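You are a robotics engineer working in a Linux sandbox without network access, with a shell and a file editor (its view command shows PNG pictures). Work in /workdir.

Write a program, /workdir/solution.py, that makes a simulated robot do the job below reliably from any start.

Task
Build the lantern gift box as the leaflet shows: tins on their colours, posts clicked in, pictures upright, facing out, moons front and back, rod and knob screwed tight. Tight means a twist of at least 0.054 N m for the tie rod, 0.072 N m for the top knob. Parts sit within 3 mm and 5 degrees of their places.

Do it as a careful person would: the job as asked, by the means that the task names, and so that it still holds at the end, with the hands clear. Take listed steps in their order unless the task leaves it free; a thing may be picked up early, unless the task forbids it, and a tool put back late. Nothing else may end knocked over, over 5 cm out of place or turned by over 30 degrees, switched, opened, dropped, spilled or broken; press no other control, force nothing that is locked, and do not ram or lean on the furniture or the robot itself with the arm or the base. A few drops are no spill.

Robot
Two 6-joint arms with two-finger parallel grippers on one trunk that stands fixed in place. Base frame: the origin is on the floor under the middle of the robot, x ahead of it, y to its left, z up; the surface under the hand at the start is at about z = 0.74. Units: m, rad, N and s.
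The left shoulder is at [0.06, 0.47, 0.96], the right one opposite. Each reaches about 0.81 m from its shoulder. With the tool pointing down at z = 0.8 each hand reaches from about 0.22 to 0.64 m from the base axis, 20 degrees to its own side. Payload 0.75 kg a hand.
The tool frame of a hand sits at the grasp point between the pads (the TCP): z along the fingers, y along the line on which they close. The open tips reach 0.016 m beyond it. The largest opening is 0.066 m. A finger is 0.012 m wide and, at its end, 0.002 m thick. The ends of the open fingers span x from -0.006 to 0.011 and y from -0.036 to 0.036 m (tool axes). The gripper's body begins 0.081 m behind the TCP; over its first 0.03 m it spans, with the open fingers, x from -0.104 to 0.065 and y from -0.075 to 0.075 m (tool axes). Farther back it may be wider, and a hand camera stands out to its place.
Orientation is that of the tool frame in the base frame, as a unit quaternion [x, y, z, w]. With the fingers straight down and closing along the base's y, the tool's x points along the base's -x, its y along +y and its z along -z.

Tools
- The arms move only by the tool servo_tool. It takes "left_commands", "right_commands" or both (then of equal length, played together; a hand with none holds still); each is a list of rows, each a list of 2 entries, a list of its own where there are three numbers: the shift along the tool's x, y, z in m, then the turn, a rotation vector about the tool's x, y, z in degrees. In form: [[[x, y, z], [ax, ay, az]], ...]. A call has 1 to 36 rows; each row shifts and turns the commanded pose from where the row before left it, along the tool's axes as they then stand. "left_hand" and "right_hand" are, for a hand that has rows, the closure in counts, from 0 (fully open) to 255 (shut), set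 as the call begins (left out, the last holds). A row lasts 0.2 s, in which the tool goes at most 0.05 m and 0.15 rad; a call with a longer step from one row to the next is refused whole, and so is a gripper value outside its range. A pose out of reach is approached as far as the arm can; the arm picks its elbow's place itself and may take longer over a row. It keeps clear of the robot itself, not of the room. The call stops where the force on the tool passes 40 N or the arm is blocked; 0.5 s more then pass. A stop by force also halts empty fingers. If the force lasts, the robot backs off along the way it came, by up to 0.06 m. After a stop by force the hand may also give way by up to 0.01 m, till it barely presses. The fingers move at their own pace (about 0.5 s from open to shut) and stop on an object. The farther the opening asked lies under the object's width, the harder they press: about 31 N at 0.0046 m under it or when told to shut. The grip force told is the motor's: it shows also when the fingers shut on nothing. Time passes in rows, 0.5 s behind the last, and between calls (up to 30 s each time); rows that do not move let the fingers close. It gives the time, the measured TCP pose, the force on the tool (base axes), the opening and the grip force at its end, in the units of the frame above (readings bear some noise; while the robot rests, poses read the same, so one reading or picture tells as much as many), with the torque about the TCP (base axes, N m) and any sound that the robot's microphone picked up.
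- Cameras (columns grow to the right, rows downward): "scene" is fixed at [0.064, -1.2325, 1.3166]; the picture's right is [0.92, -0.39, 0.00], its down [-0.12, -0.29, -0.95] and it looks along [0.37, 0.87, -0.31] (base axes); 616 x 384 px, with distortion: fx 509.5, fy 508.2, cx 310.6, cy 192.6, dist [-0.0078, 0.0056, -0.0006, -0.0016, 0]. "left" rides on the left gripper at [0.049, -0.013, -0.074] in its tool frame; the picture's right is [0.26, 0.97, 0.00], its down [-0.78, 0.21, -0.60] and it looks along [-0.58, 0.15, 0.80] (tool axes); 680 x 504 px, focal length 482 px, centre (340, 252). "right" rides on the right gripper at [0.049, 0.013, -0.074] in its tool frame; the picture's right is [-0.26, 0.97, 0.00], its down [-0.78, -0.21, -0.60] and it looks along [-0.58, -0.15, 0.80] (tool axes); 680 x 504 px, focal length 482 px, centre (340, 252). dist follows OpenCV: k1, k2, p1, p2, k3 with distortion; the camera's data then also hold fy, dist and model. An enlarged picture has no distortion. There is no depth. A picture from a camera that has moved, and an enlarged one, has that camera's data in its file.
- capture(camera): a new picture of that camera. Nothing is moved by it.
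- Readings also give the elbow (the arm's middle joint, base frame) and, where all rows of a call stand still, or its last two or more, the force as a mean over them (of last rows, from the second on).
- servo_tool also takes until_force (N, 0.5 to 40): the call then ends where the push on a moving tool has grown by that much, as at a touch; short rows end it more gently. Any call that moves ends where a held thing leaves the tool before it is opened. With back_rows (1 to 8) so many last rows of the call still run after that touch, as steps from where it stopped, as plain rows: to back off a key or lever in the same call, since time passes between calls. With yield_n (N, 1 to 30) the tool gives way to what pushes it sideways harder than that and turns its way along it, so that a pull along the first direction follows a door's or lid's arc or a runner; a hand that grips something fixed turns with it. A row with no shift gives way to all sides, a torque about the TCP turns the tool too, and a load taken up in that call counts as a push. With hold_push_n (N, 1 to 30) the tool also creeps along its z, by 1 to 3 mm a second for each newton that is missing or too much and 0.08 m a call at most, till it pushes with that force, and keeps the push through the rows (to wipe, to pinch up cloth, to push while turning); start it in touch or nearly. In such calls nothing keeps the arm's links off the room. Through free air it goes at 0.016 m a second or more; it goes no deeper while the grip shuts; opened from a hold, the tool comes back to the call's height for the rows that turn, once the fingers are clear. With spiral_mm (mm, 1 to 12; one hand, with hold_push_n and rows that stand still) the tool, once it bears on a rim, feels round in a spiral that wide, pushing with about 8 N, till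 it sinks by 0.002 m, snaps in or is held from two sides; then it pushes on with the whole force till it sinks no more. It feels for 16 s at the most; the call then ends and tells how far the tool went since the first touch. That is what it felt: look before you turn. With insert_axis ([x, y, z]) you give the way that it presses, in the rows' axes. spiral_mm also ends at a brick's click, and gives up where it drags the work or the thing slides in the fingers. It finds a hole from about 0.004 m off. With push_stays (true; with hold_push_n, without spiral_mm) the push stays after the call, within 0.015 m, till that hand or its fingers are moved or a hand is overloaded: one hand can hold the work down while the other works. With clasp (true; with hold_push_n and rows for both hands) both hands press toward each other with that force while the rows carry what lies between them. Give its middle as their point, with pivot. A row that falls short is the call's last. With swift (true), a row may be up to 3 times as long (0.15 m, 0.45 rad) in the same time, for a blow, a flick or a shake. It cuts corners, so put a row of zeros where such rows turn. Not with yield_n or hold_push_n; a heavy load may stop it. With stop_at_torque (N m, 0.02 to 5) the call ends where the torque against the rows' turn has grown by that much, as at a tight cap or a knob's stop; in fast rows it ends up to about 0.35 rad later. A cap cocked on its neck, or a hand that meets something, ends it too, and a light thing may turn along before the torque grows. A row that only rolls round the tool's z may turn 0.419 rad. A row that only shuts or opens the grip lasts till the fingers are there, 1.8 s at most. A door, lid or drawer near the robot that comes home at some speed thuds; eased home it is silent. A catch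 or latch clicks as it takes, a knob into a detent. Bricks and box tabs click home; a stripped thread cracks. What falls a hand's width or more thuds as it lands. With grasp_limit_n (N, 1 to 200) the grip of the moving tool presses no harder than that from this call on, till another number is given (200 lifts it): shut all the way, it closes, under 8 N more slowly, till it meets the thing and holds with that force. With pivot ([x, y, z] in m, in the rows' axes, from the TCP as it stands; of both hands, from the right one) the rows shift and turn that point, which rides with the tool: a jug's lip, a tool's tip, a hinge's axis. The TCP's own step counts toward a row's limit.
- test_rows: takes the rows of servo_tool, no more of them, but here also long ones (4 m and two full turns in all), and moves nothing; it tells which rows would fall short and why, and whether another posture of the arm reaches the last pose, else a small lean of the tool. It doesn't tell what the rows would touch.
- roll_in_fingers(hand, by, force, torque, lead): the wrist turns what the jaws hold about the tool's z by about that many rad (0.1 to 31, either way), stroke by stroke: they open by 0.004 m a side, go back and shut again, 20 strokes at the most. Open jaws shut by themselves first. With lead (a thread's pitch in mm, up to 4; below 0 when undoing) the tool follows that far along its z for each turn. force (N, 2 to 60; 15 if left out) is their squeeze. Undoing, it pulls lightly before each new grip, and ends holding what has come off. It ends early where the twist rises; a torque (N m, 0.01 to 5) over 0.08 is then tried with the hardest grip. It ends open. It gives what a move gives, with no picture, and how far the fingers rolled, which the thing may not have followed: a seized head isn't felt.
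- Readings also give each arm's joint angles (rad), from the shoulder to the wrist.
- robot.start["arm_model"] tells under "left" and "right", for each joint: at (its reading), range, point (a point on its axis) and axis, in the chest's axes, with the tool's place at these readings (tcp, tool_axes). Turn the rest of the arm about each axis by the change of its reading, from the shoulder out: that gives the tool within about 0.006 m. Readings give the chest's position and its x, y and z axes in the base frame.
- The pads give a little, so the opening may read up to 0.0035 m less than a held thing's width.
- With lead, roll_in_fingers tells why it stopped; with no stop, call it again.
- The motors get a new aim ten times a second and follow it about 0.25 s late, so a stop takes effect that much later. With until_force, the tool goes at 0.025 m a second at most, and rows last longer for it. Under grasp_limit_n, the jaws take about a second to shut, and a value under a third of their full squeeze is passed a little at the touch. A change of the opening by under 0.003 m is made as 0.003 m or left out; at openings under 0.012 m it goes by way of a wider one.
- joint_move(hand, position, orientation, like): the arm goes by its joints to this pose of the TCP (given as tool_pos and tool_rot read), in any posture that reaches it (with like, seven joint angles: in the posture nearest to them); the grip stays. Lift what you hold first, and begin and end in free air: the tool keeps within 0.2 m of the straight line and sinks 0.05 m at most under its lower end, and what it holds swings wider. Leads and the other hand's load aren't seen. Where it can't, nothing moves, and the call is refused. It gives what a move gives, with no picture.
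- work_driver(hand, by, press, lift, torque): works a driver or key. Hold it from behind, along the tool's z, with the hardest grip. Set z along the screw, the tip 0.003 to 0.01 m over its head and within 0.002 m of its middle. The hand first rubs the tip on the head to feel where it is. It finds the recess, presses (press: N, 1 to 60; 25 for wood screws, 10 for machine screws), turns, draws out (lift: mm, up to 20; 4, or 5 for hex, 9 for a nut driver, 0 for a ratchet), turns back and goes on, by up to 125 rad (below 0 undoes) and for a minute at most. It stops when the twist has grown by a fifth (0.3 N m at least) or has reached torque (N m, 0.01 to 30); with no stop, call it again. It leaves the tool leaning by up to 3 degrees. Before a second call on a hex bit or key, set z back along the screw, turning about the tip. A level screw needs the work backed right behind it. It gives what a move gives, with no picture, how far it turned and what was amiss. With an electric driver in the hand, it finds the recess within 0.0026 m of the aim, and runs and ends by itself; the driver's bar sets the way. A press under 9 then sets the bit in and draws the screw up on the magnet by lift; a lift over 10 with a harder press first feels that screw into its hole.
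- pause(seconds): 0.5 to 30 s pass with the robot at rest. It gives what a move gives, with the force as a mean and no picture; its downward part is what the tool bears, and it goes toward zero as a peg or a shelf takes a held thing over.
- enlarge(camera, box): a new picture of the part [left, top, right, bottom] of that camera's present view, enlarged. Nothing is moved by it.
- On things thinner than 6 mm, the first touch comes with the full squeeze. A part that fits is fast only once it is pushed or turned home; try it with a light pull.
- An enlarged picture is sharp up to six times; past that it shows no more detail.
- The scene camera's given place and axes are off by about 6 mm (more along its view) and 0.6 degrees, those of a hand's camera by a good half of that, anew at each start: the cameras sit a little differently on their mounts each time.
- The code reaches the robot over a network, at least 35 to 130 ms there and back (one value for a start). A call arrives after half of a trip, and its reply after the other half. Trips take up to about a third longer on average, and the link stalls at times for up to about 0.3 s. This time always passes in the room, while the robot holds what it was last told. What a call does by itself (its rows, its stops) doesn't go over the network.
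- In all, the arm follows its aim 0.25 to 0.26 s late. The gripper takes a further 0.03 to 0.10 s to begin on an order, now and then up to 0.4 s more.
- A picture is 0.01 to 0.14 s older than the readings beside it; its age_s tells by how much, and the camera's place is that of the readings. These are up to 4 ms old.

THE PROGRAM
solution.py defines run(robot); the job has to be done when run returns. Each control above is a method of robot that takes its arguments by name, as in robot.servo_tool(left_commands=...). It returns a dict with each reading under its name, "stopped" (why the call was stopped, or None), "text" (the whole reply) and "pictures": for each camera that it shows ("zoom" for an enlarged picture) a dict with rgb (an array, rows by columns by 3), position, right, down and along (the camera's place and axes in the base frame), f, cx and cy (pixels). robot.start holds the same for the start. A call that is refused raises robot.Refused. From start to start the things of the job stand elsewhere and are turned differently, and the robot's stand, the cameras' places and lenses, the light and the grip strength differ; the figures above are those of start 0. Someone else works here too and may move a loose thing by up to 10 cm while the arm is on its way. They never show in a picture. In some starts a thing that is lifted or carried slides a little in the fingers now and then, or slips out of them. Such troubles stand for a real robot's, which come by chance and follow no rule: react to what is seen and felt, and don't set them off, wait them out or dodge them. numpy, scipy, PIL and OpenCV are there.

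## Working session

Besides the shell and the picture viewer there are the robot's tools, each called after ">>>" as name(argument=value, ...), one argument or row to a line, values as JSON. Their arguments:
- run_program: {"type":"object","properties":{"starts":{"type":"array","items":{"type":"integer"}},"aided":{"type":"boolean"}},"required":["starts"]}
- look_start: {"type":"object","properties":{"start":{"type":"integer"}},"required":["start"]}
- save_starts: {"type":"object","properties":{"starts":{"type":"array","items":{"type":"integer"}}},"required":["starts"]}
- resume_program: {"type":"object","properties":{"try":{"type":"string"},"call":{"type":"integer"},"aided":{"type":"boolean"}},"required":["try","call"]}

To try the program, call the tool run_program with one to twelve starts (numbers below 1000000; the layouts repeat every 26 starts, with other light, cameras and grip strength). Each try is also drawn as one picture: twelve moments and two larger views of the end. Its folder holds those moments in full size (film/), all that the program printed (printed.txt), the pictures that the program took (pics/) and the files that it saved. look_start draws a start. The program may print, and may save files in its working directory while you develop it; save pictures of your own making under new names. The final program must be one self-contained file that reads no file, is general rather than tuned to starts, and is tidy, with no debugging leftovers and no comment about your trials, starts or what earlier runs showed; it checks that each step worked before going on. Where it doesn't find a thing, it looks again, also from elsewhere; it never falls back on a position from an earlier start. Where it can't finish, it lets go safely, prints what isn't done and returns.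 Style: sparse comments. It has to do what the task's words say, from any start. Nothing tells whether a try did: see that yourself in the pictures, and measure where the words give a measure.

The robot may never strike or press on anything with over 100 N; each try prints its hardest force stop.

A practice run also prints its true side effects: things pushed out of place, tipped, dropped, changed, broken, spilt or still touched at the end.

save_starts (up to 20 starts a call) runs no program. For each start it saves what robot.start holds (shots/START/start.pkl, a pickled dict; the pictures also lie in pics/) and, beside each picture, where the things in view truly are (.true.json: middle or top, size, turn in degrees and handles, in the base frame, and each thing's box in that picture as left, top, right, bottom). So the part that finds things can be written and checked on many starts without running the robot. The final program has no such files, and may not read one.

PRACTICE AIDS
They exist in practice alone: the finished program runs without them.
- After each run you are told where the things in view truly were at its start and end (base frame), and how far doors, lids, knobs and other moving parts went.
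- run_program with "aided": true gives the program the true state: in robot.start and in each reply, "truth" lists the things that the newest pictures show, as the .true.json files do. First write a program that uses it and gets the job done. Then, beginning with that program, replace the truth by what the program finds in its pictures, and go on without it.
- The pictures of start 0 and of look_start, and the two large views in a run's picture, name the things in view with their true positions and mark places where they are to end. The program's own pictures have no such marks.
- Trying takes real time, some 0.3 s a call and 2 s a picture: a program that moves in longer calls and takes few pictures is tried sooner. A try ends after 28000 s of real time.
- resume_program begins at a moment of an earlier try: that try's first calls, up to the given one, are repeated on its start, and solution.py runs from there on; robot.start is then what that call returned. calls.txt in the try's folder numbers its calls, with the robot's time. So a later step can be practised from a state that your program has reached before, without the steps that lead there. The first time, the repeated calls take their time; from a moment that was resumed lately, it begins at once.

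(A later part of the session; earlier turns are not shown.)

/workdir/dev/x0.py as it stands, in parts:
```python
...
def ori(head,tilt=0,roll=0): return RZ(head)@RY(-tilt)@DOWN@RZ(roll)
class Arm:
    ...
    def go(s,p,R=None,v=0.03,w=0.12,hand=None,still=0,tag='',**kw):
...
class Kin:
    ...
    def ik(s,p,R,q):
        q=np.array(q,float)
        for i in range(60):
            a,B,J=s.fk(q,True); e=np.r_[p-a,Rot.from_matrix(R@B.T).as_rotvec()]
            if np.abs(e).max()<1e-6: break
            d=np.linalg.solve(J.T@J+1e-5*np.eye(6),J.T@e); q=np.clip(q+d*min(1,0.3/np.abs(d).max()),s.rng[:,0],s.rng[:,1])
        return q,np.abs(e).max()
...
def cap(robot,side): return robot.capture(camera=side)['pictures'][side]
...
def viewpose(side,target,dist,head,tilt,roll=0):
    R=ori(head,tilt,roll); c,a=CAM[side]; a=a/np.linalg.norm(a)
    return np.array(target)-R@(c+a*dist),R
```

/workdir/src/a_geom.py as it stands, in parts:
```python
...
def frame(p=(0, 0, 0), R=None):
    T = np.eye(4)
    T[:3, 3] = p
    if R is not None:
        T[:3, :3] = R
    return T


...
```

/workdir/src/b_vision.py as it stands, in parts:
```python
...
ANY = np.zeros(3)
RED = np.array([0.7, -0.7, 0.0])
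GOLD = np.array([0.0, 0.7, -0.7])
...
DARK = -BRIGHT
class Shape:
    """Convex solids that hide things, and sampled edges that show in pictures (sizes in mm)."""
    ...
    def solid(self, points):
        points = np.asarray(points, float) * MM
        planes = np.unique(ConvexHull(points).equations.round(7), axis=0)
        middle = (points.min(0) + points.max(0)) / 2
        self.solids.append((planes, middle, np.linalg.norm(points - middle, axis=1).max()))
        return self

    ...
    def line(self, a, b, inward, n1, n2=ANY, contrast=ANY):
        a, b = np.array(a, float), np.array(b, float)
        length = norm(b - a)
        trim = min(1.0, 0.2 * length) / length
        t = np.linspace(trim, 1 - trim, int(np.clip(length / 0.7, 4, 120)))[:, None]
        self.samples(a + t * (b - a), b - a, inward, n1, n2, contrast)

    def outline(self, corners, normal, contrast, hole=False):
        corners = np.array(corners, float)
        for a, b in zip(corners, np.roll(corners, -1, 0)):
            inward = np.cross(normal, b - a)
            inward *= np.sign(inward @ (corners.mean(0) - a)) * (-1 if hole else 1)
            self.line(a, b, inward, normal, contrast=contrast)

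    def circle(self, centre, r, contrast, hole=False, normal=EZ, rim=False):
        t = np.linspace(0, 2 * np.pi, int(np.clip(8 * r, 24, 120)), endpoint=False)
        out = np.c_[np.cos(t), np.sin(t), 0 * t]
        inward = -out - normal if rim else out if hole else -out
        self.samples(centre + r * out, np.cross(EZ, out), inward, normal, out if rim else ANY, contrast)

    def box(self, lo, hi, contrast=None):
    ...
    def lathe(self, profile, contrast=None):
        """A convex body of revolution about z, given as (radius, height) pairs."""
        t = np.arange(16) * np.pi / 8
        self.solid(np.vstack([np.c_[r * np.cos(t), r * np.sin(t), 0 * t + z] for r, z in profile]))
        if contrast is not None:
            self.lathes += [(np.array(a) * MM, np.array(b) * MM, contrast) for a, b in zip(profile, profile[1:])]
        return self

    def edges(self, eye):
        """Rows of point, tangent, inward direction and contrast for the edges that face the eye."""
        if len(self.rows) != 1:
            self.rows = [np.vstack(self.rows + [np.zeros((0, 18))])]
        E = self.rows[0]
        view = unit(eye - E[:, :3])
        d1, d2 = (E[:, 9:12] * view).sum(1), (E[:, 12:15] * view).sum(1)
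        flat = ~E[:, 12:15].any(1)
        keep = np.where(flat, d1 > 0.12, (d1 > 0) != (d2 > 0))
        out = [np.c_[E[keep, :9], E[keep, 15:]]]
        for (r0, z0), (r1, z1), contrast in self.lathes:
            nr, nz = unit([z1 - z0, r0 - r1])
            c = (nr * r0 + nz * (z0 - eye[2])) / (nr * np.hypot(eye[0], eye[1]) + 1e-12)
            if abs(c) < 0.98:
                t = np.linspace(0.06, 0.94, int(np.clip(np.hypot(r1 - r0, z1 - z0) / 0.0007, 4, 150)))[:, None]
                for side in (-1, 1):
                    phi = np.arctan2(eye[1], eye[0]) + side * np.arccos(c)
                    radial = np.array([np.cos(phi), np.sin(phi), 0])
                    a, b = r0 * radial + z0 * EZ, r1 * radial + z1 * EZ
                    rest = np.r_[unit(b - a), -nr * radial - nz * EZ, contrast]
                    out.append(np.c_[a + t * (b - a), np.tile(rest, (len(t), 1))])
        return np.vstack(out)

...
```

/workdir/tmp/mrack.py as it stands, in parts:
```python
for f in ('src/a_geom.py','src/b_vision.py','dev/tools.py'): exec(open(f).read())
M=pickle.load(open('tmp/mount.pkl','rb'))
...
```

```bash
cd /workdir; python3 - <<'E'
import re
s=open('src/b_vision.py').read()
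s=s.replace("""                t = np.linspace(0.06, 0.94, int(np.clip(np.hypot(r1 - r0, z1 - z0) / 0.0007, 4, 150)))[:, None]
""","""                length = np.hypot(r1 - r0, z1 - z0) / MM
                trim = min(1.0 / length, 0.2)
                t = np.linspace(trim, 1 - trim, int(np.clip(length / 0.7, 4, 150)))[:, None]
""")
open('src/b_vision.py','w').write(s)
E
cat > src/c_parts.py <<'E'
# ---------------------------------------------------------------- the kit and the grippers (mm)

TABLE = 0.74
CORNERS = ((1, 1), (-1, 1), (-1, -1), (1, -1))
DECK, WELL, WELL_DEPTH, SOCKET = 30.0, 29.0, 14.0, 66.0
TIN_HEIGHT, POST_HEIGHT, TENON, ROD_HEIGHT, PANEL_HEIGHT = 84.0, 144.0, 14.0, 214.0, 128.0
RACK_TOP = 27.0
TIN_SLOTS = [(-75, y, 17) for y in (-102, -34, 34, 102)]
POST_SLOTS = [(0, y, 13) for y in (-104, -52, 0, 52)]
ROD_SLOT = (0, 104, 5)
PANEL_SLOTS = [(x, y, 11) for x in (80, 140) for y in (-68, 68)]


def square(half, z, x=0.0, y=0.0):
    return [(x + a * half, y + b * half, z) for a, b in CORNERS]


def quarters():
    return [rot(EZ * k * np.pi / 2) for k in range(4)]


def base_shape():
    S = Shape().box((-85, -85, 0), (85, 85, DECK))
    S.outline(square(85, DECK), EZ, RED)
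    for R in quarters():
        S.line(R @ (85, -85, 0), R @ (85, 85, 0), EZ, R @ EX, contrast=RED)
        S.line(R @ (85, 85, 0), R @ (85, 85, DECK), R @ (-1, -1, 0), R @ EX, R @ EY, RED)
    for a, b in CORNERS:
        S.outline(square(6.25, DECK, a * SOCKET, b * SOCKET), EZ, RED, hole=True)
        S.circle(np.array([a * WELL, b * WELL, DECK]), 20.73, RED, hole=True)
    return S.lathe([(3, DECK), (3, DECK + 8), (2, DECK + 9)], GOLD)


def rack_shape():
    S = Shape().box((-110, -140, 0), (170, 140, RACK_TOP), ANY)
    for x, y, _ in TIN_SLOTS:
        S.circle(np.array([x, y, RACK_TOP]), 21.5, ANY, hole=True)
    return S


def tin_shape():
    S = Shape().lathe([(20, 0.4), (20, TIN_HEIGHT - 0.4)], ANY)
    S.circle(EZ * (TIN_HEIGHT - 0.4), 19.7, ANY, rim=True)
    S.circle(EZ * 0.4, 19.7, ANY, normal=-EZ, rim=True)
    return S


def post_shape():
    S = Shape().box((-8.87, -8.87, TENON), (8.87, 8.87, POST_HEIGHT - 0.15), DARK)
    S.box((-5.87, -5.87, 0.15), (5.87, 5.87, TENON), GOLD)
    for R in quarters():
        S.line(R @ (5, -2.2, POST_HEIGHT), R @ (5, 2.2, POST_HEIGHT), R @ -EX, EZ, contrast=GOLD)
        for s in (-1, 1):
            S.line(R @ (8.9, 2.3 * s, TENON + 2), R @ (8.9, 2.3 * s, POST_HEIGHT - 2), R @ EY * -s, R @ (1, -1.2 * s, 0), contrast=GOLD)
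    return S


def rod_shape():
    S = Shape().lathe([(5.9, 0), (5.9, 197.5), (3, 201.5)], GOLD).lathe([(2.9, 201.5), (2.9, 212.5)], GOLD)
    S.circle(EZ * 0, 5.7, GOLD, normal=-EZ, rim=True)
    S.circle(EZ * (ROD_HEIGHT - 0.5), 2, GOLD, rim=True)
    return S


def panel_shape():
    return Shape().box((-1.5, -60.4, 0), (1.5, 60.4, PANEL_HEIGHT), ANY)


def hand_shape(opening):
    """Fingers and gripper body in the tool frame."""
    S = Shape()
    for s in (-1, 1):
        def at(*p):
            return (np.reshape(p, (-1, 3)) + [0, opening / 2, 0]) * [1, s, 1]
        A, B, C, E, F = at(9.5, 0, 15.1, -0.6, 0, 15.1, -20.8, 5.5, -38.5, 9.35, 1.55, 15.1, 19.8, 25.4, -38.5)
        S.solid(np.vstack([A, B, C, E, F, at(-0.6, 1.5, 15.1, 19.8, 5.5, -38.5, -20.8, 25, -38.5,
                                             -30, 8, -65, -30, 28, -65, 20, 8, -81, 20, 28, -81, -26, 8, -81, -26, 28, -81)]))
        S.solid(np.vstack([at(x, y, z) for y in (6, 28) for x, z in ((18, -38), (27, -44), (31, -53), (28, -63), (18, -67))]))
        for a, b, share in ((A, B, 1), (B, C, 0.6), (E, F, 0.5)):
            S.line(a, a + share * (b - a), (A + B + C + F) / 4 - a, 0.5 * EX - EZ, contrast=DARK)
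    S.box((-24, -76, -103), (24, 76, -81)).box((-30, -32, -215), (30, 32, -103))
    return S.box((-105, -26, -145), (-30, 26, -86))
E
cat dev/x0.py > solution.py; cat >> solution.py <<'E'
import pickle
def run(robot):
    rng=np.random.default_rng(1); log=[]
    tr=robot.start['truth']
    rod=np.array([t['centre'] for t in tr if t['name']=='tie rod'][0]); base=np.array([t['centre'] for t in tr if t['name']=='lantern base'][0])
    A={s:Arm(robot,s) for s in ('left','right')}
    A['right'].go([0.3,-0.35,1.08],ori(0,0))
    for side,tg in (('left',rod+[-.02,-.11,-.05]),('right',base)):
        L=A[side]; K=Kin(robot.start,side); q=K.at; n=0
        while n<24:
            head=np.degrees(np.arctan2(tg[1]-K.pt[0][1],tg[0]-.06))
            p,R=viewpose(side,tg+rng.uniform(-.03,.03,3)*[1,1,0],rng.uniform(.26,.42),head+rng.uniform(-60,60),rng.uniform(-10,45),rng.uniform(-120,120) if n%2 else 0)
            q2,e=K.ik(p,R,q)
            if e>1e-4 or p[2]<(1.01 if side=='left' else .96) or q2[2]<.6 or q2[4]<.3 or abs(q2[5])>2.3 or abs(q2[3])>1.5 or p[0]<.25 or p[2]>1.15 or (side=='right' and p[1]>0.02) or abs(q2[5]-q[5])>2.6: continue
            q=q2; n+=1; r=L.go(p,R,still=3,v=.04); pic=cap(robot,side); log.append((side,r,pic))
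        L.go([0.3,0.45 if side=='left' else -.35,1.1],ori(0,0))
    pickle.dump((robot.start,log),open('cal.pkl','wb'))
E
```

```text
(no output)
```

>>> run_program(
  starts=[0,3,6,9],
  aided=true,
)

```text
start 0: the program ran to its end; ended at 152 s after 99 calls; force stops 0; side effects: none; picture: runs/009_start0/film.png
truly, at the start (base frame, m): lantern base middle [0.548, -0.011, 0.76], turned -102.0 degrees; tea tin middle [0.447, 0.213, 0.799], turned -90.0 degrees; tea tin middle [0.447, 0.349, 0.799], turned -90.0 degrees; tea tin middle [0.447, 0.145, 0.799], turned -90.0 degrees; tea tin middle [0.447, 0.281, 0.799], turned -90.0 degrees; moon panel middle [0.602, 0.316, 0.815], turned -90.0 degrees; blossom panel middle [0.602, 0.18, 0.815], turned -90.0 degrees; moon panel middle [0.665, 0.316, 0.815], turned -90.0 degrees; blossom panel middle [0.665, 0.18, 0.815], turned -90.0 degrees; large roof middle [0.635, -0.305, 0.775], turned -91.0 degrees; small roof middle [0.428, -0.205, 0.766], turned 127.0 degrees; corner post middle [0.522, 0.3, 0.825], turned -90.0 degrees; corner post middle [0.522, 0.248, 0.825], turned -90.0 degrees; corner post middle [0.522, 0.196, 0.825], turned -90.0 degrees; corner post middle [0.522, 0.144, 0.825], turned -90.0 degrees; tie rod middle [0.522, 0.352, 0.852], turned -90.0 degrees
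truly, at the end (base frame, m): lantern base middle [0.548, -0.011, 0.76], turned -102.0 degrees; tea tin middle [0.447, 0.213, 0.799], turned -90.0 degrees; tea tin middle [0.447, 0.349, 0.799], turned -90.0 degrees; tea tin middle [0.447, 0.145, 0.799], turned -90.0 degrees; tea tin middle [0.447, 0.281, 0.799], turned -90.0 degrees; moon panel middle [0.602, 0.316, 0.815], turned -90.0 degrees; blossom panel middle [0.602, 0.18, 0.815], turned -90.0 degrees; moon panel middle [0.665, 0.316, 0.815], turned -90.0 degrees; blossom panel middle [0.665, 0.18, 0.815], turned -90.0 degrees; large roof middle [0.635, -0.305, 0.775], turned -91.0 degrees; small roof middle [0.428, -0.205, 0.766], turned 127.0 degrees; corner post middle [0.522, 0.3, 0.825], turned -90.0 degrees; corner post middle [0.522, 0.248, 0.825], turned -90.0 degrees; corner post middle [0.522, 0.196, 0.825], turned -90.0 degrees; corner post middle [0.522, 0.144, 0.825], turned -90.0 degrees; tie rod middle [0.522, 0.352, 0.852], turned -90.0 degrees
79  0.982 ] err [-3.0224 -0.2182 -1.0066] rot [ 0.26  0.61 -0.34] F [-10.1  -5.   -1.7] stop None pics []
 right t 102.4 cmd [ 0.4244 -0.0929  0.9883] err [-0.1012 -0.7749  0.6639] rot [0.02 0.18 0.37] F [-9.3 -9.  -3.4] stop None pics []
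 right t 105.1 cmd [ 0.4869 -0.1817  0.9852] err [ 0.6669  0.3587 -9.2699] rot [-0.23  1.16 -0.46] F [9.8 7.  0.9] stop None pics []
 right t 109.5 cmd [ 0.344  -0.1466  0.9619] err [ 1.4544  0.054  -2.2094] rot [0.05 0.4  0.08] F [5.6 3.4 1.2] stop None pics []
 right t 112.0 cmd [ 0.3365 -0.1013  1.0074] err [-0.4248 -1.8425  1.2299] rot [0.04 0.06 0.03] F [-4.3 -7.3 -2.7] stop None pics []
 right t 114.6 cmd [ 0.327  -0.0388  1.0021] err [ 2.9047 -0.9668 -6.4674] rot [-0.79  0.21  0.07] F [6.4 7.8 1.2] stop None pics []
 right t 117.6 cmd [ 0.4269 -0.0965  0.9904] err [-1.9843  0.2921  0.554 ] rot [ 0.11  0.47 -0.02] F [-9.7 -9.2 -3.8] stop None pics []
 right t 119.8 cmd [ 0.4173 -0.1464  1.0208] err [ 0.2911  4.5368 -7.5765] rot [-0.29  0.75 -0.4 ] F [8.5 8.8 2.5] stop None pics []
 right t 123.5 cmd [ 0.3071 -0.0322  0.9673] err [ 0.1582 -0.0089  4.6683] rot [0.18 0.11 0.3 ] F [-0.5 -2.2  2.2] stop None pics []
 right t 126.3 cmd [ 0.4236 -0.1618  1.012 ] err [-0.7421 -1.1374 -0.2538] rot [ 0.03  0.35 -0.43] F [-6.9 -5.  -3.2] stop None pics []
 right t 128.2 cmd [ 0.4365 -0.1334  1.0211] err [ 0.1077 -0.0562 -0.0878] rot [-0.15  0.44 -0.52] F [-9.2 -8.7 -4.5] stop None pics []
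 right t 131.5 cmd [ 0.5142 -0.2084  1.01  ] err [ 1.5448  1.0725 -9.5602] rot [-0.19  1.28 -0.42] F [10.7  6.9  2.7] stop None pics []
 right t 134.6 cmd [ 0.4039 -0.1365  0.9867] err [ 1.5447  1.6331 -6.4208] rot [-0.49  0.82  0.17] F [7.7 7.5 1.2] stop None pics []
 right t 137.8 cmd [ 0.3744 -0.0525  0.9659] err [ 1.1171 -0.9228 -7.3863] rot [-0.62  0.73  0.22] F [ 2.6  2.5 -2.5] stop None pics []
 right t 140.5 cmd [ 0.3409 -0.1041  0.9721] err [ 1.0137  0.8543 -4.5644] rot [-0.29  0.75 -0.77] F [5.5 6.6 0.7] stop None pics []
 right t 142.5 cmd [ 0.3391 -0.0384  0.9999] err [ 0.8735 -1.4243  2.8035] rot [-0.04 -0.17  0.24] F [-6.5 -9.9 -2.7] stop None pics []
 right t 146.6 cmd [ 0.5154 -0.2138  0.9633] err [-0.3689  0.6081  0.7559] rot [-0.03  0.63 -0.16] F [-9.  -4.7 -1.5] stop None pics []
 right t 148.9 cmd [ 0.5012 -0.2037  1.0044] err [-0.3932 -0.8589 -0.0651] rot [0.5  0.36 0.29] F [-10.3  -5.8  -3.4] stop None pics []
 right t 152.1 cmd [ 0.3  -0.35  1.1 ] err [2.9 1.7 0. ] rot [0.57 0.34 0.8 ] F [4.1 2.2 2.8] stop None pics []

start 3: the program ran to its end; ended at 149 s after 99 calls; force stops 0; side effects: none; picture: runs/009_start3/film.png
truly, at the start (base frame, m): lantern base middle [0.481, -0.016, 0.76], turned 88.0 degrees; tea tin middle [0.452, 0.211, 0.799], turned -90.0 degrees; tea tin middle [0.453, 0.347, 0.799], turned -90.0 degrees; tea tin middle [0.452, 0.143, 0.799], turned -90.0 degrees; tea tin middle [0.452, 0.279, 0.799], turned -90.0 degrees; moon panel middle [0.608, 0.312, 0.815], turned -90.0 degrees; blossom panel middle [0.607, 0.176, 0.815], turned -90.0 degrees; moon panel middle [0.67, 0.312, 0.815], turned -90.0 degrees; blossom panel middle [0.67, 0.176, 0.815], turned -90.0 degrees; large roof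 middle [0.63, -0.24, 0.775], turned -89.0 degrees; small roof middle [0.459, -0.202, 0.766], turned -89.0 degrees; corner post middle [0.527, 0.297, 0.825], turned -90.0 degrees; corner post middle [0.527, 0.245, 0.825], turned -90.0 degrees; corner post middle [0.527, 0.193, 0.825], turned -90.0 degrees; corner post middle [0.527, 0.141, 0.825], turned -90.0 degrees; tie rod middle [0.528, 0.349, 0.852], turned -90.0 degrees
truly, at the end (base frame, m): lantern base middle [0.481, -0.016, 0.76], turned 88.0 degrees; tea tin middle [0.452, 0.211, 0.799], turned -90.0 degrees; tea tin middle [0.453, 0.347, 0.799], turned -90.0 degrees; tea tin middle [0.452, 0.143, 0.799], turned -90.0 degrees; tea tin middle [0.452, 0.279, 0.799], turned -90.0 degrees; moon panel middle [0.608, 0.312, 0.815], turned -90.0 degrees; blossom panel middle [0.607, 0.176, 0.815], turned -90.0 degrees; moon panel middle [0.67, 0.312, 0.815], turned -90.0 degrees; blossom panel middle [0.67, 0.176, 0.815], turned -90.0 degrees; large roof middle [0.63, -0.24, 0.775], turned -89.0 degrees; small roof middle [0.459, -0.202, 0.766], turned -89.0 degrees; corner post middle [0.527, 0.297, 0.825], turned -90.0 degrees; corner post middle [0.527, 0.245, 0.825], turned -90.0 degrees; corner post middle [0.527, 0.193, 0.825], turned -90.0 degrees; corner post middle [0.527, 0.141, 0.825], turned -90.0 degrees; tie rod middle [0.528, 0.349, 0.852], turned -90.0 degrees
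 [ 1.137   0.7405 -6.8523] rot [-0.74  0.47  0.17] F [ 4.   4.3 -0.6] stop None pics []
 right t 101.8 cmd [ 0.3459 -0.0809  0.9896] err [ 1.8056 -1.4828  2.5446] rot [ 0.17 -0.33 -0.21] F [-5.8 -9.  -3.4] stop None pics []
 right t 104.2 cmd [0.26   0.0067 0.9713] err [ 0.8095  2.413  -7.0519] rot [-0.71 -0.19  0.11] F [ 3.4 10.   1.4] stop None pics []
 right t 107.8 cmd [ 0.4362 -0.1262  0.9665] err [-2.2203 -1.9478  0.8029] rot [ 0.28 -0.04 -0.34] F [-7.1 -6.5 -1.1] stop None pics []
 right t 109.9 cmd [ 0.3797 -0.1419  0.9776] err [ 1.9982 -1.565  -5.0943] rot [-0.26  0.13 -0.32] F [6.4 6.5 0.2] stop None pics []
 right t 113.0 cmd [ 0.5225 -0.248   0.971 ] err [-3.5423  0.6279  1.2728] rot [ 0.49  0.2  -0.36] F [-9.  -3.  -2.1] stop None pics []
 right t 115.5 cmd [ 0.3886 -0.1599  0.9863] err [ 1.8928  1.7798 -4.4698] rot [-0.14  0.25 -0.27] F [6.2 6.2 0.1] stop None pics []
 right t 117.2 cmd [ 0.3926 -0.132   0.9737] err [-0.9095  0.2243  2.3299] rot [ 0.2  -0.06 -0.09] F [-7.  -6.9 -2.6] stop None pics []
 right t 119.4 cmd [ 0.4698 -0.1956  0.9634] err [-2.6892  1.1765  0.8245] rot [ 0.44  0.32 -0.41] F [-8.2 -4.9 -1.8] stop None pics []
 right t 123.2 cmd [ 0.3101 -0.1755  0.9869] err [ 2.9788 -0.6616 -0.4928] rot [ 0.27  0.05 -0.12] F [6.6 2.8 0.4] stop None pics []
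 right t 126.4 cmd [ 0.3702 -0.1891  0.9966] err [-1.2145 -1.7708  1.0997] rot [ 0.34 -0.02 -0.65] F [-5.  -5.3 -2.2] stop None pics []
 right t 129.3 cmd [ 0.4329 -0.1833  0.9603] err [ 1.1076 -0.6093  4.9987] rot [ 0.76 -0.38 -0.85] F [1.1 0.7 2.4] stop None pics []
 right t 131.5 cmd [ 0.4877 -0.1416  0.9706] err [-0.835  0.583  1.429] rot [ 0.02 -0.   -0.1 ] F [-10.9  -7.2  -3.8] stop None pics []
 right t 134.6 cmd [ 0.3637 -0.107   0.9883] err [ 2.2621 -1.1291 -5.0361] rot [-0.31  0.26 -0.05] F [ 3.5  4.1 -0.6] stop None pics []
 right t 137.0 cmd [ 0.4005 -0.1355  1.0007] err [-2.2642 -0.1192  1.8785] rot [ 0.31 -0.21 -0.25] F [-7.  -7.  -3.1] stop None pics []
 right t 140.6 cmd [ 0.2757 -0.1585  0.9799] err [ 1.0818  0.1725 -0.8966] rot [-0.08 -0.17 -0.27] F [5.4 4.2 0.6] stop None pics []
 right t 143.1 cmd [ 0.3327 -0.0488  0.9717] err [-0.9216 -2.87    2.9751] rot [ 0.21 -0.4  -0.2 ] F [-5.3 -9.5 -1.1] stop None pics []
 right t 146.0 cmd [ 0.4299 -0.1449  0.9912] err [-0.9645 -0.3909 -7.8861] rot [-0.49  0.87 -0.2 ] F [-1.7 -1.1 -3.5] stop None pics []
 right t 149.0 cmd [ 0.3  -0.35  1.1 ] err [-0.1  0.8 -1. ] rot [ 0.57 -0.23  0.69] F [4.5 2.7 2.9] stop None pics []

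start 6: the program ran to its end; ended at 134 s after 99 calls; force stops 0; side effects: none; picture: runs/009_start6/film.png
truly, at the start (base frame, m): lantern base middle [0.529, -0.109, 0.76], turned -172.0 degrees; tea tin middle [0.462, 0.115, 0.799], turned -87.0 degrees; tea tin middle [0.456, 0.251, 0.799], turned -87.0 degrees; tea tin middle [0.465, 0.048, 0.799], turned -87.0 degrees; tea tin middle [0.459, 0.183, 0.799], turned -87.0 degrees; moon panel middle [0.612, 0.224, 0.815], turned -87.0 degrees; blossom panel middle [0.618, 0.089, 0.815], turned -87.0 degrees; moon panel middle [0.675, 0.227, 0.815], turned -87.0 degrees; blossom panel middle [0.681, 0.091, 0.815], turned -87.0 degrees; large roof middle [0.64, -0.345, 0.775], turned -90.0 degrees; small roof middle [0.438, -0.314, 0.766], turned 117.0 degrees; corner post middle [0.533, 0.205, 0.825], turned -87.0 degrees; corner post middle [0.535, 0.153, 0.825], turned -87.0 degrees; corner post middle [0.538, 0.101, 0.825], turned -87.0 degrees; corner post middle [0.54, 0.049, 0.825], turned -87.0 degrees; tie rod middle [0.531, 0.257, 0.852], turned -87.0 degrees
truly, at the end (base frame, m): lantern base middle [0.529, -0.109, 0.76], turned -172.0 degrees; tea tin middle [0.462, 0.115, 0.799], turned -87.0 degrees; tea tin middle [0.456, 0.251, 0.799], turned -87.0 degrees; tea tin middle [0.465, 0.048, 0.799], turned -87.0 degrees; tea tin middle [0.459, 0.183, 0.799], turned -87.0 degrees; moon panel middle [0.612, 0.224, 0.815], turned -87.0 degrees; blossom panel middle [0.618, 0.089, 0.815], turned -87.0 degrees; moon panel middle [0.675, 0.227, 0.815], turned -87.0 degrees; blossom panel middle [0.681, 0.091, 0.815], turned -87.0 degrees; large roof middle [0.64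, -0.345, 0.775], turned -90.0 degrees; small roof middle [0.438, -0.314, 0.766], turned 117.0 degrees; corner post middle [0.533, 0.205, 0.825], turned -87.0 degrees; corner post middle [0.535, 0.153, 0.825], turned -87.0 degrees; corner post middle [0.538, 0.101, 0.825], turned -87.0 degrees; corner post middle [0.54, 0.049, 0.825], turned -87.0 degrees; tie rod middle [0.531, 0.257, 0.852], turned -87.0 degrees
2503 -2.3046  0.2972] rot [ 0.37  0.38 -0.02] F [-5.5 -5.5 -2.2] stop None pics []
 right t 90.3 cmd [ 0.2882 -0.0812  0.9628] err [1.6133 1.4627 0.6624] rot [-0.02 -0.07  0.25] F [2.5 3.1 1.1] stop None pics []
 right t 94.2 cmd [ 0.521  -0.259   0.9615] err [-1.9438  0.5957 -2.2441] rot [ 0.12  0.53 -0.44] F [-10.5  -4.   -1.9] stop None pics []
 right t 96.3 cmd [ 0.5429 -0.2818  0.9864] err [ 1.3182  1.2003 -9.7906] rot [ 0.08  1.28 -0.22] F [11.3  3.9  0.7] stop None pics []
 right t 99.8 cmd [ 0.3861 -0.1712  1.0123] err [ 0.5064  0.4561 -8.1523] rot [-0.71  0.61  0.15] F [ 3.1  4.5 -1.4] stop None pics []
 right t 101.7 cmd [ 0.3893 -0.1534  0.9896] err [ 0.2198 -3.4498 -0.3554] rot [-0.14  0.12 -0.1 ] F [-7.4 -7.6 -2.7] stop None pics []
 right t 104.0 cmd [ 0.3117 -0.0455  0.9713] err [ 1.5991  0.7751 -0.2519] rot [-0.29 -0.07  0.15] F [-1.9 -3.3 -0.7] stop None pics []
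 right t 107.5 cmd [ 0.4625 -0.2074  0.9665] err [-3.8586 -0.0013 -0.8971] rot [ 0.01  0.41 -0.48] F [-7.9 -5.  -2.7] stop None pics []
 right t 109.4 cmd [ 0.4082 -0.2129  0.9776] err [ 2.2074 -0.6233 -5.7943] rot [-0.17  0.5  -0.07] F [7.3 5.  0.8] stop None pics []
 right t 112.3 cmd [ 0.536  -0.3405  0.971 ] err [-2.7703  0.9255 -2.9272] rot [ 0.69  0.73 -0.32] F [-10.1  -2.2  -2.4] stop None pics []
 right t 114.7 cmd [ 0.4113 -0.2387  0.9863] err [ 2.1947  2.9132 -4.1698] rot [-0.13  0.67  0.23] F [7.5 5.8 1.1] stop None pics []
 right t 116.2 cmd [ 0.4184 -0.2113  0.9737] err [-1.187  -0.0417  1.2299] rot [0.12 0.14 0.27] F [-4.  -3.2 -1.4] stop None pics []
 right t 118.3 cmd [ 0.4928 -0.2832  0.9634] err [-3.6653 -0.5521 -1.9755] rot [ 0.23  0.46 -0.73] F [-8.  -2.5 -0.6] stop None pics []
 right t 120.0 cmd [ 0.5365 -0.2443  0.9675] err [-1.7229 -1.4513 -1.6811] rot [ 0.35  0.22 -0.77] F [-13.1  -5.5  -3.5] stop None pics []
 right t 122.8 cmd [ 0.3875 -0.1618  0.9934] err [ 2.1341  2.8565 -6.6192] rot [-0.36  0.55  0.14] F [8.3 7.5 1.6] stop None pics []
 right t 125.3 cmd [ 0.3873 -0.0724  0.9638] err [ 1.2083 -2.9373  0.8067] rot [-0.18  0.37  0.14] F [-6.4 -8.  -1.9] stop None pics []
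 right t 129.0 cmd [ 0.49   -0.3031  0.982 ] err [-1.6424  2.036  -6.4066] rot [ 0.2   1.   -0.35] F [ 2.1  2.1 -1.3] stop None pics []
 right t 131.8 cmd [ 0.3974 -0.1771  0.9883] err [-1.1737 -2.4552 -3.1361] rot [-0.15  0.64  0.22] F [-3.  -2.9 -2.9] stop None pics []
 right t 134.1 cmd [ 0.3  -0.35  1.1 ] err [ 2.8  3.4 -0.7] rot [ 0.69 -0.23  0.34] F [3.9 2.3 3. ] stop None pics []

start 9: the program ran to its end; ended at 155 s after 99 calls; force stops 0; side effects: none; picture: runs/009_start9/film.png
truly, at the start (base frame, m): lantern base middle [0.516, -0.007, 0.76], turned -91.0 degrees; tea tin middle [0.441, 0.211, 0.799], turned -92.0 degrees; tea tin middle [0.445, 0.347, 0.799], turned -92.0 degrees; tea tin middle [0.44, 0.143, 0.799], turned -92.0 degrees; tea tin middle [0.443, 0.279, 0.799], turned -92.0 degrees; moon panel middle [0.599, 0.309, 0.815], turned -92.0 degrees; blossom panel middle [0.595, 0.173, 0.815], turned -92.0 degrees; moon panel middle [0.662, 0.307, 0.815], turned -92.0 degrees; blossom panel middle [0.658, 0.171, 0.815], turned -92.0 degrees; large roof middle [0.637, -0.246, 0.775], turned -91.0 degrees; small roof middle [0.422, -0.196, 0.766], turned -167.0 degrees; corner post middle [0.519, 0.295, 0.825], turned -92.0 degrees; corner post middle [0.517, 0.243, 0.825], turned -92.0 degrees; corner post middle [0.516, 0.191, 0.825], turned -92.0 degrees; corner post middle [0.514, 0.139, 0.825], turned -92.0 degrees; tie rod middle [0.52, 0.347, 0.852], turned -92.0 degrees
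truly, at the end (base frame, m): lantern base middle [0.516, -0.007, 0.76], turned -91.0 degrees; tea tin middle [0.441, 0.211, 0.799], turned -92.0 degrees; tea tin middle [0.445, 0.347, 0.799], turned -92.0 degrees; tea tin middle [0.44, 0.143, 0.799], turned -92.0 degrees; tea tin middle [0.443, 0.279, 0.799], turned -92.0 degrees; moon panel middle [0.599, 0.309, 0.815], turned -92.0 degrees; blossom panel middle [0.595, 0.173, 0.815], turned -92.0 degrees; moon panel middle [0.662, 0.307, 0.815], turned -92.0 degrees; blossom panel middle [0.658, 0.171, 0.815], turned -92.0 degrees; large roof middle [0.637, -0.246, 0.775], turned -91.0 degrees; small roof middle [0.422, -0.196, 0.766], turned -167.0 degrees; corner post middle [0.519, 0.295, 0.825], turned -92.0 degrees; corner post middle [0.517, 0.243, 0.825], turned -92.0 degrees; corner post middle [0.516, 0.191, 0.825], turned -92.0 degrees; corner post middle [0.514, 0.139, 0.825], turned -92.0 degrees; tie rod middle [0.52, 0.347, 0.852], turned -92.0 degrees
.767   0.8761] rot [-0.65 -0.36 -0.28] F [-3.6 -7.4 -0.7] stop None pics []
 right t 103.2 cmd [ 0.3447 -0.0217  1.0248] err [-2.1322 -2.3589 -0.2096] rot [-0.51 -0.17  0.36] F [-5.8 -6.9 -3.4] stop None pics []
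 right t 106.3 cmd [ 0.3387 -0.0718  0.9735] err [ 3.3659 -0.5848  3.2492] rot [ 0.29 -0.43 -0.5 ] F [1.2 1.4 2. ] stop None pics []
 right t 109.8 cmd [ 0.48   -0.1917  1.0028] err [-0.5188 -1.2982 -9.0414] rot [-0.58  1.4  -0.46] F [-0.4  0.6 -2.6] stop None pics []
 right t 113.0 cmd [ 0.4091 -0.0663  0.9665] err [ 2.19   -2.5674  1.6141] rot [-0.26 -0.06 -0.02] F [ -9.2 -10.8  -2.3] stop None pics []
 right t 115.2 cmd [ 0.3142 -0.0971  0.9953] err [ 3.9379  1.7194 -6.684 ] rot [-0.73  0.16 -0.01] F [6.6 7.9 0.6] stop None pics []
 right t 117.8 cmd [ 0.4284 -0.2209  0.964 ] err [0.0705 1.7598 5.0334] rot [ 0.56 -0.4  -0.12] F [-1.1 -0.3  1.7] stop None pics []
 right t 120.3 cmd [ 0.5513 -0.2394  0.971 ] err [-2.1229  0.8641  0.6728] rot [ 0.29  0.18 -0.45] F [-11.4  -3.8  -4.1] stop None pics []
 right t 122.8 cmd [ 0.4189 -0.1486  0.9863] err [-0.3852  1.446  -4.9698] rot [-0.28  0.43  0.31] F [7.9 7.2 1.1] stop None pics []
 right t 124.5 cmd [ 0.4234 -0.1208  0.9737] err [-2.2458 -3.7755  1.3299] rot [ 0.   -0.05  0.01] F [-7.2 -7.7 -1.9] stop None pics []
 right t 126.8 cmd [ 0.5002 -0.1859  0.9634] err [-0.5262 -0.5724  1.2245] rot [-0.05  0.44 -0.4 ] F [-11.2  -6.3  -3.2] stop None pics []
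 right t 130.8 cmd [ 0.3404 -0.1619  0.9869] err [ 2.2112 -1.4493 -3.1928] rot [-0.41  0.18 -0.17] F [ 6.8  3.7 -0.1] stop None pics []
 right t 134.0 cmd [ 0.4008 -0.177   0.9966] err [-0.6628 -2.3659  1.7997] rot [ 0.18 -0.   -0.58] F [-5.9 -4.6 -2.6] stop None pics []
 right t 136.8 cmd [ 0.4632 -0.1719  0.9603] err [ 1.4449 -1.385   4.9987] rot [ 0.69 -0.28 -0.56] F [ 0.1 -0.2  2. ] stop None pics []
 right t 139.1 cmd [ 0.4544 -0.1698  1.0194] err [-1.4877 -0.9343  1.006 ] rot [-0.06 -0.03  0.3 ] F [-8.5 -6.4 -3.5] stop None pics []
 right t 141.7 cmd [ 0.4604 -0.1971  0.9719] err [ 0.9013 -1.441  -5.5917] rot [-0.07  0.65 -0.5 ] F [7.2 6.1 0.1] stop None pics []
 right t 145.0 cmd [ 0.3614 -0.1124  0.9732] err [ 0.4254 -3.3104  1.4854] rot [-0.38 -0.02 -0.1 ] F [-5.1 -6.8 -1. ] stop None pics []
 right t 149.4 cmd [ 0.5677 -0.1271  0.9669] err [-3.1518  0.2291  0.7718] rot [-0.01  0.5  -0.51] F [-11.5  -8.7  -2.9] stop None pics []
 right t 154.7 cmd [ 0.3  -0.35  1.1 ] err [1.7 1.6 0.8] rot [ 0.34 -0.46  0.46] F [4.5 2.5 3.7] stop None pics []
```

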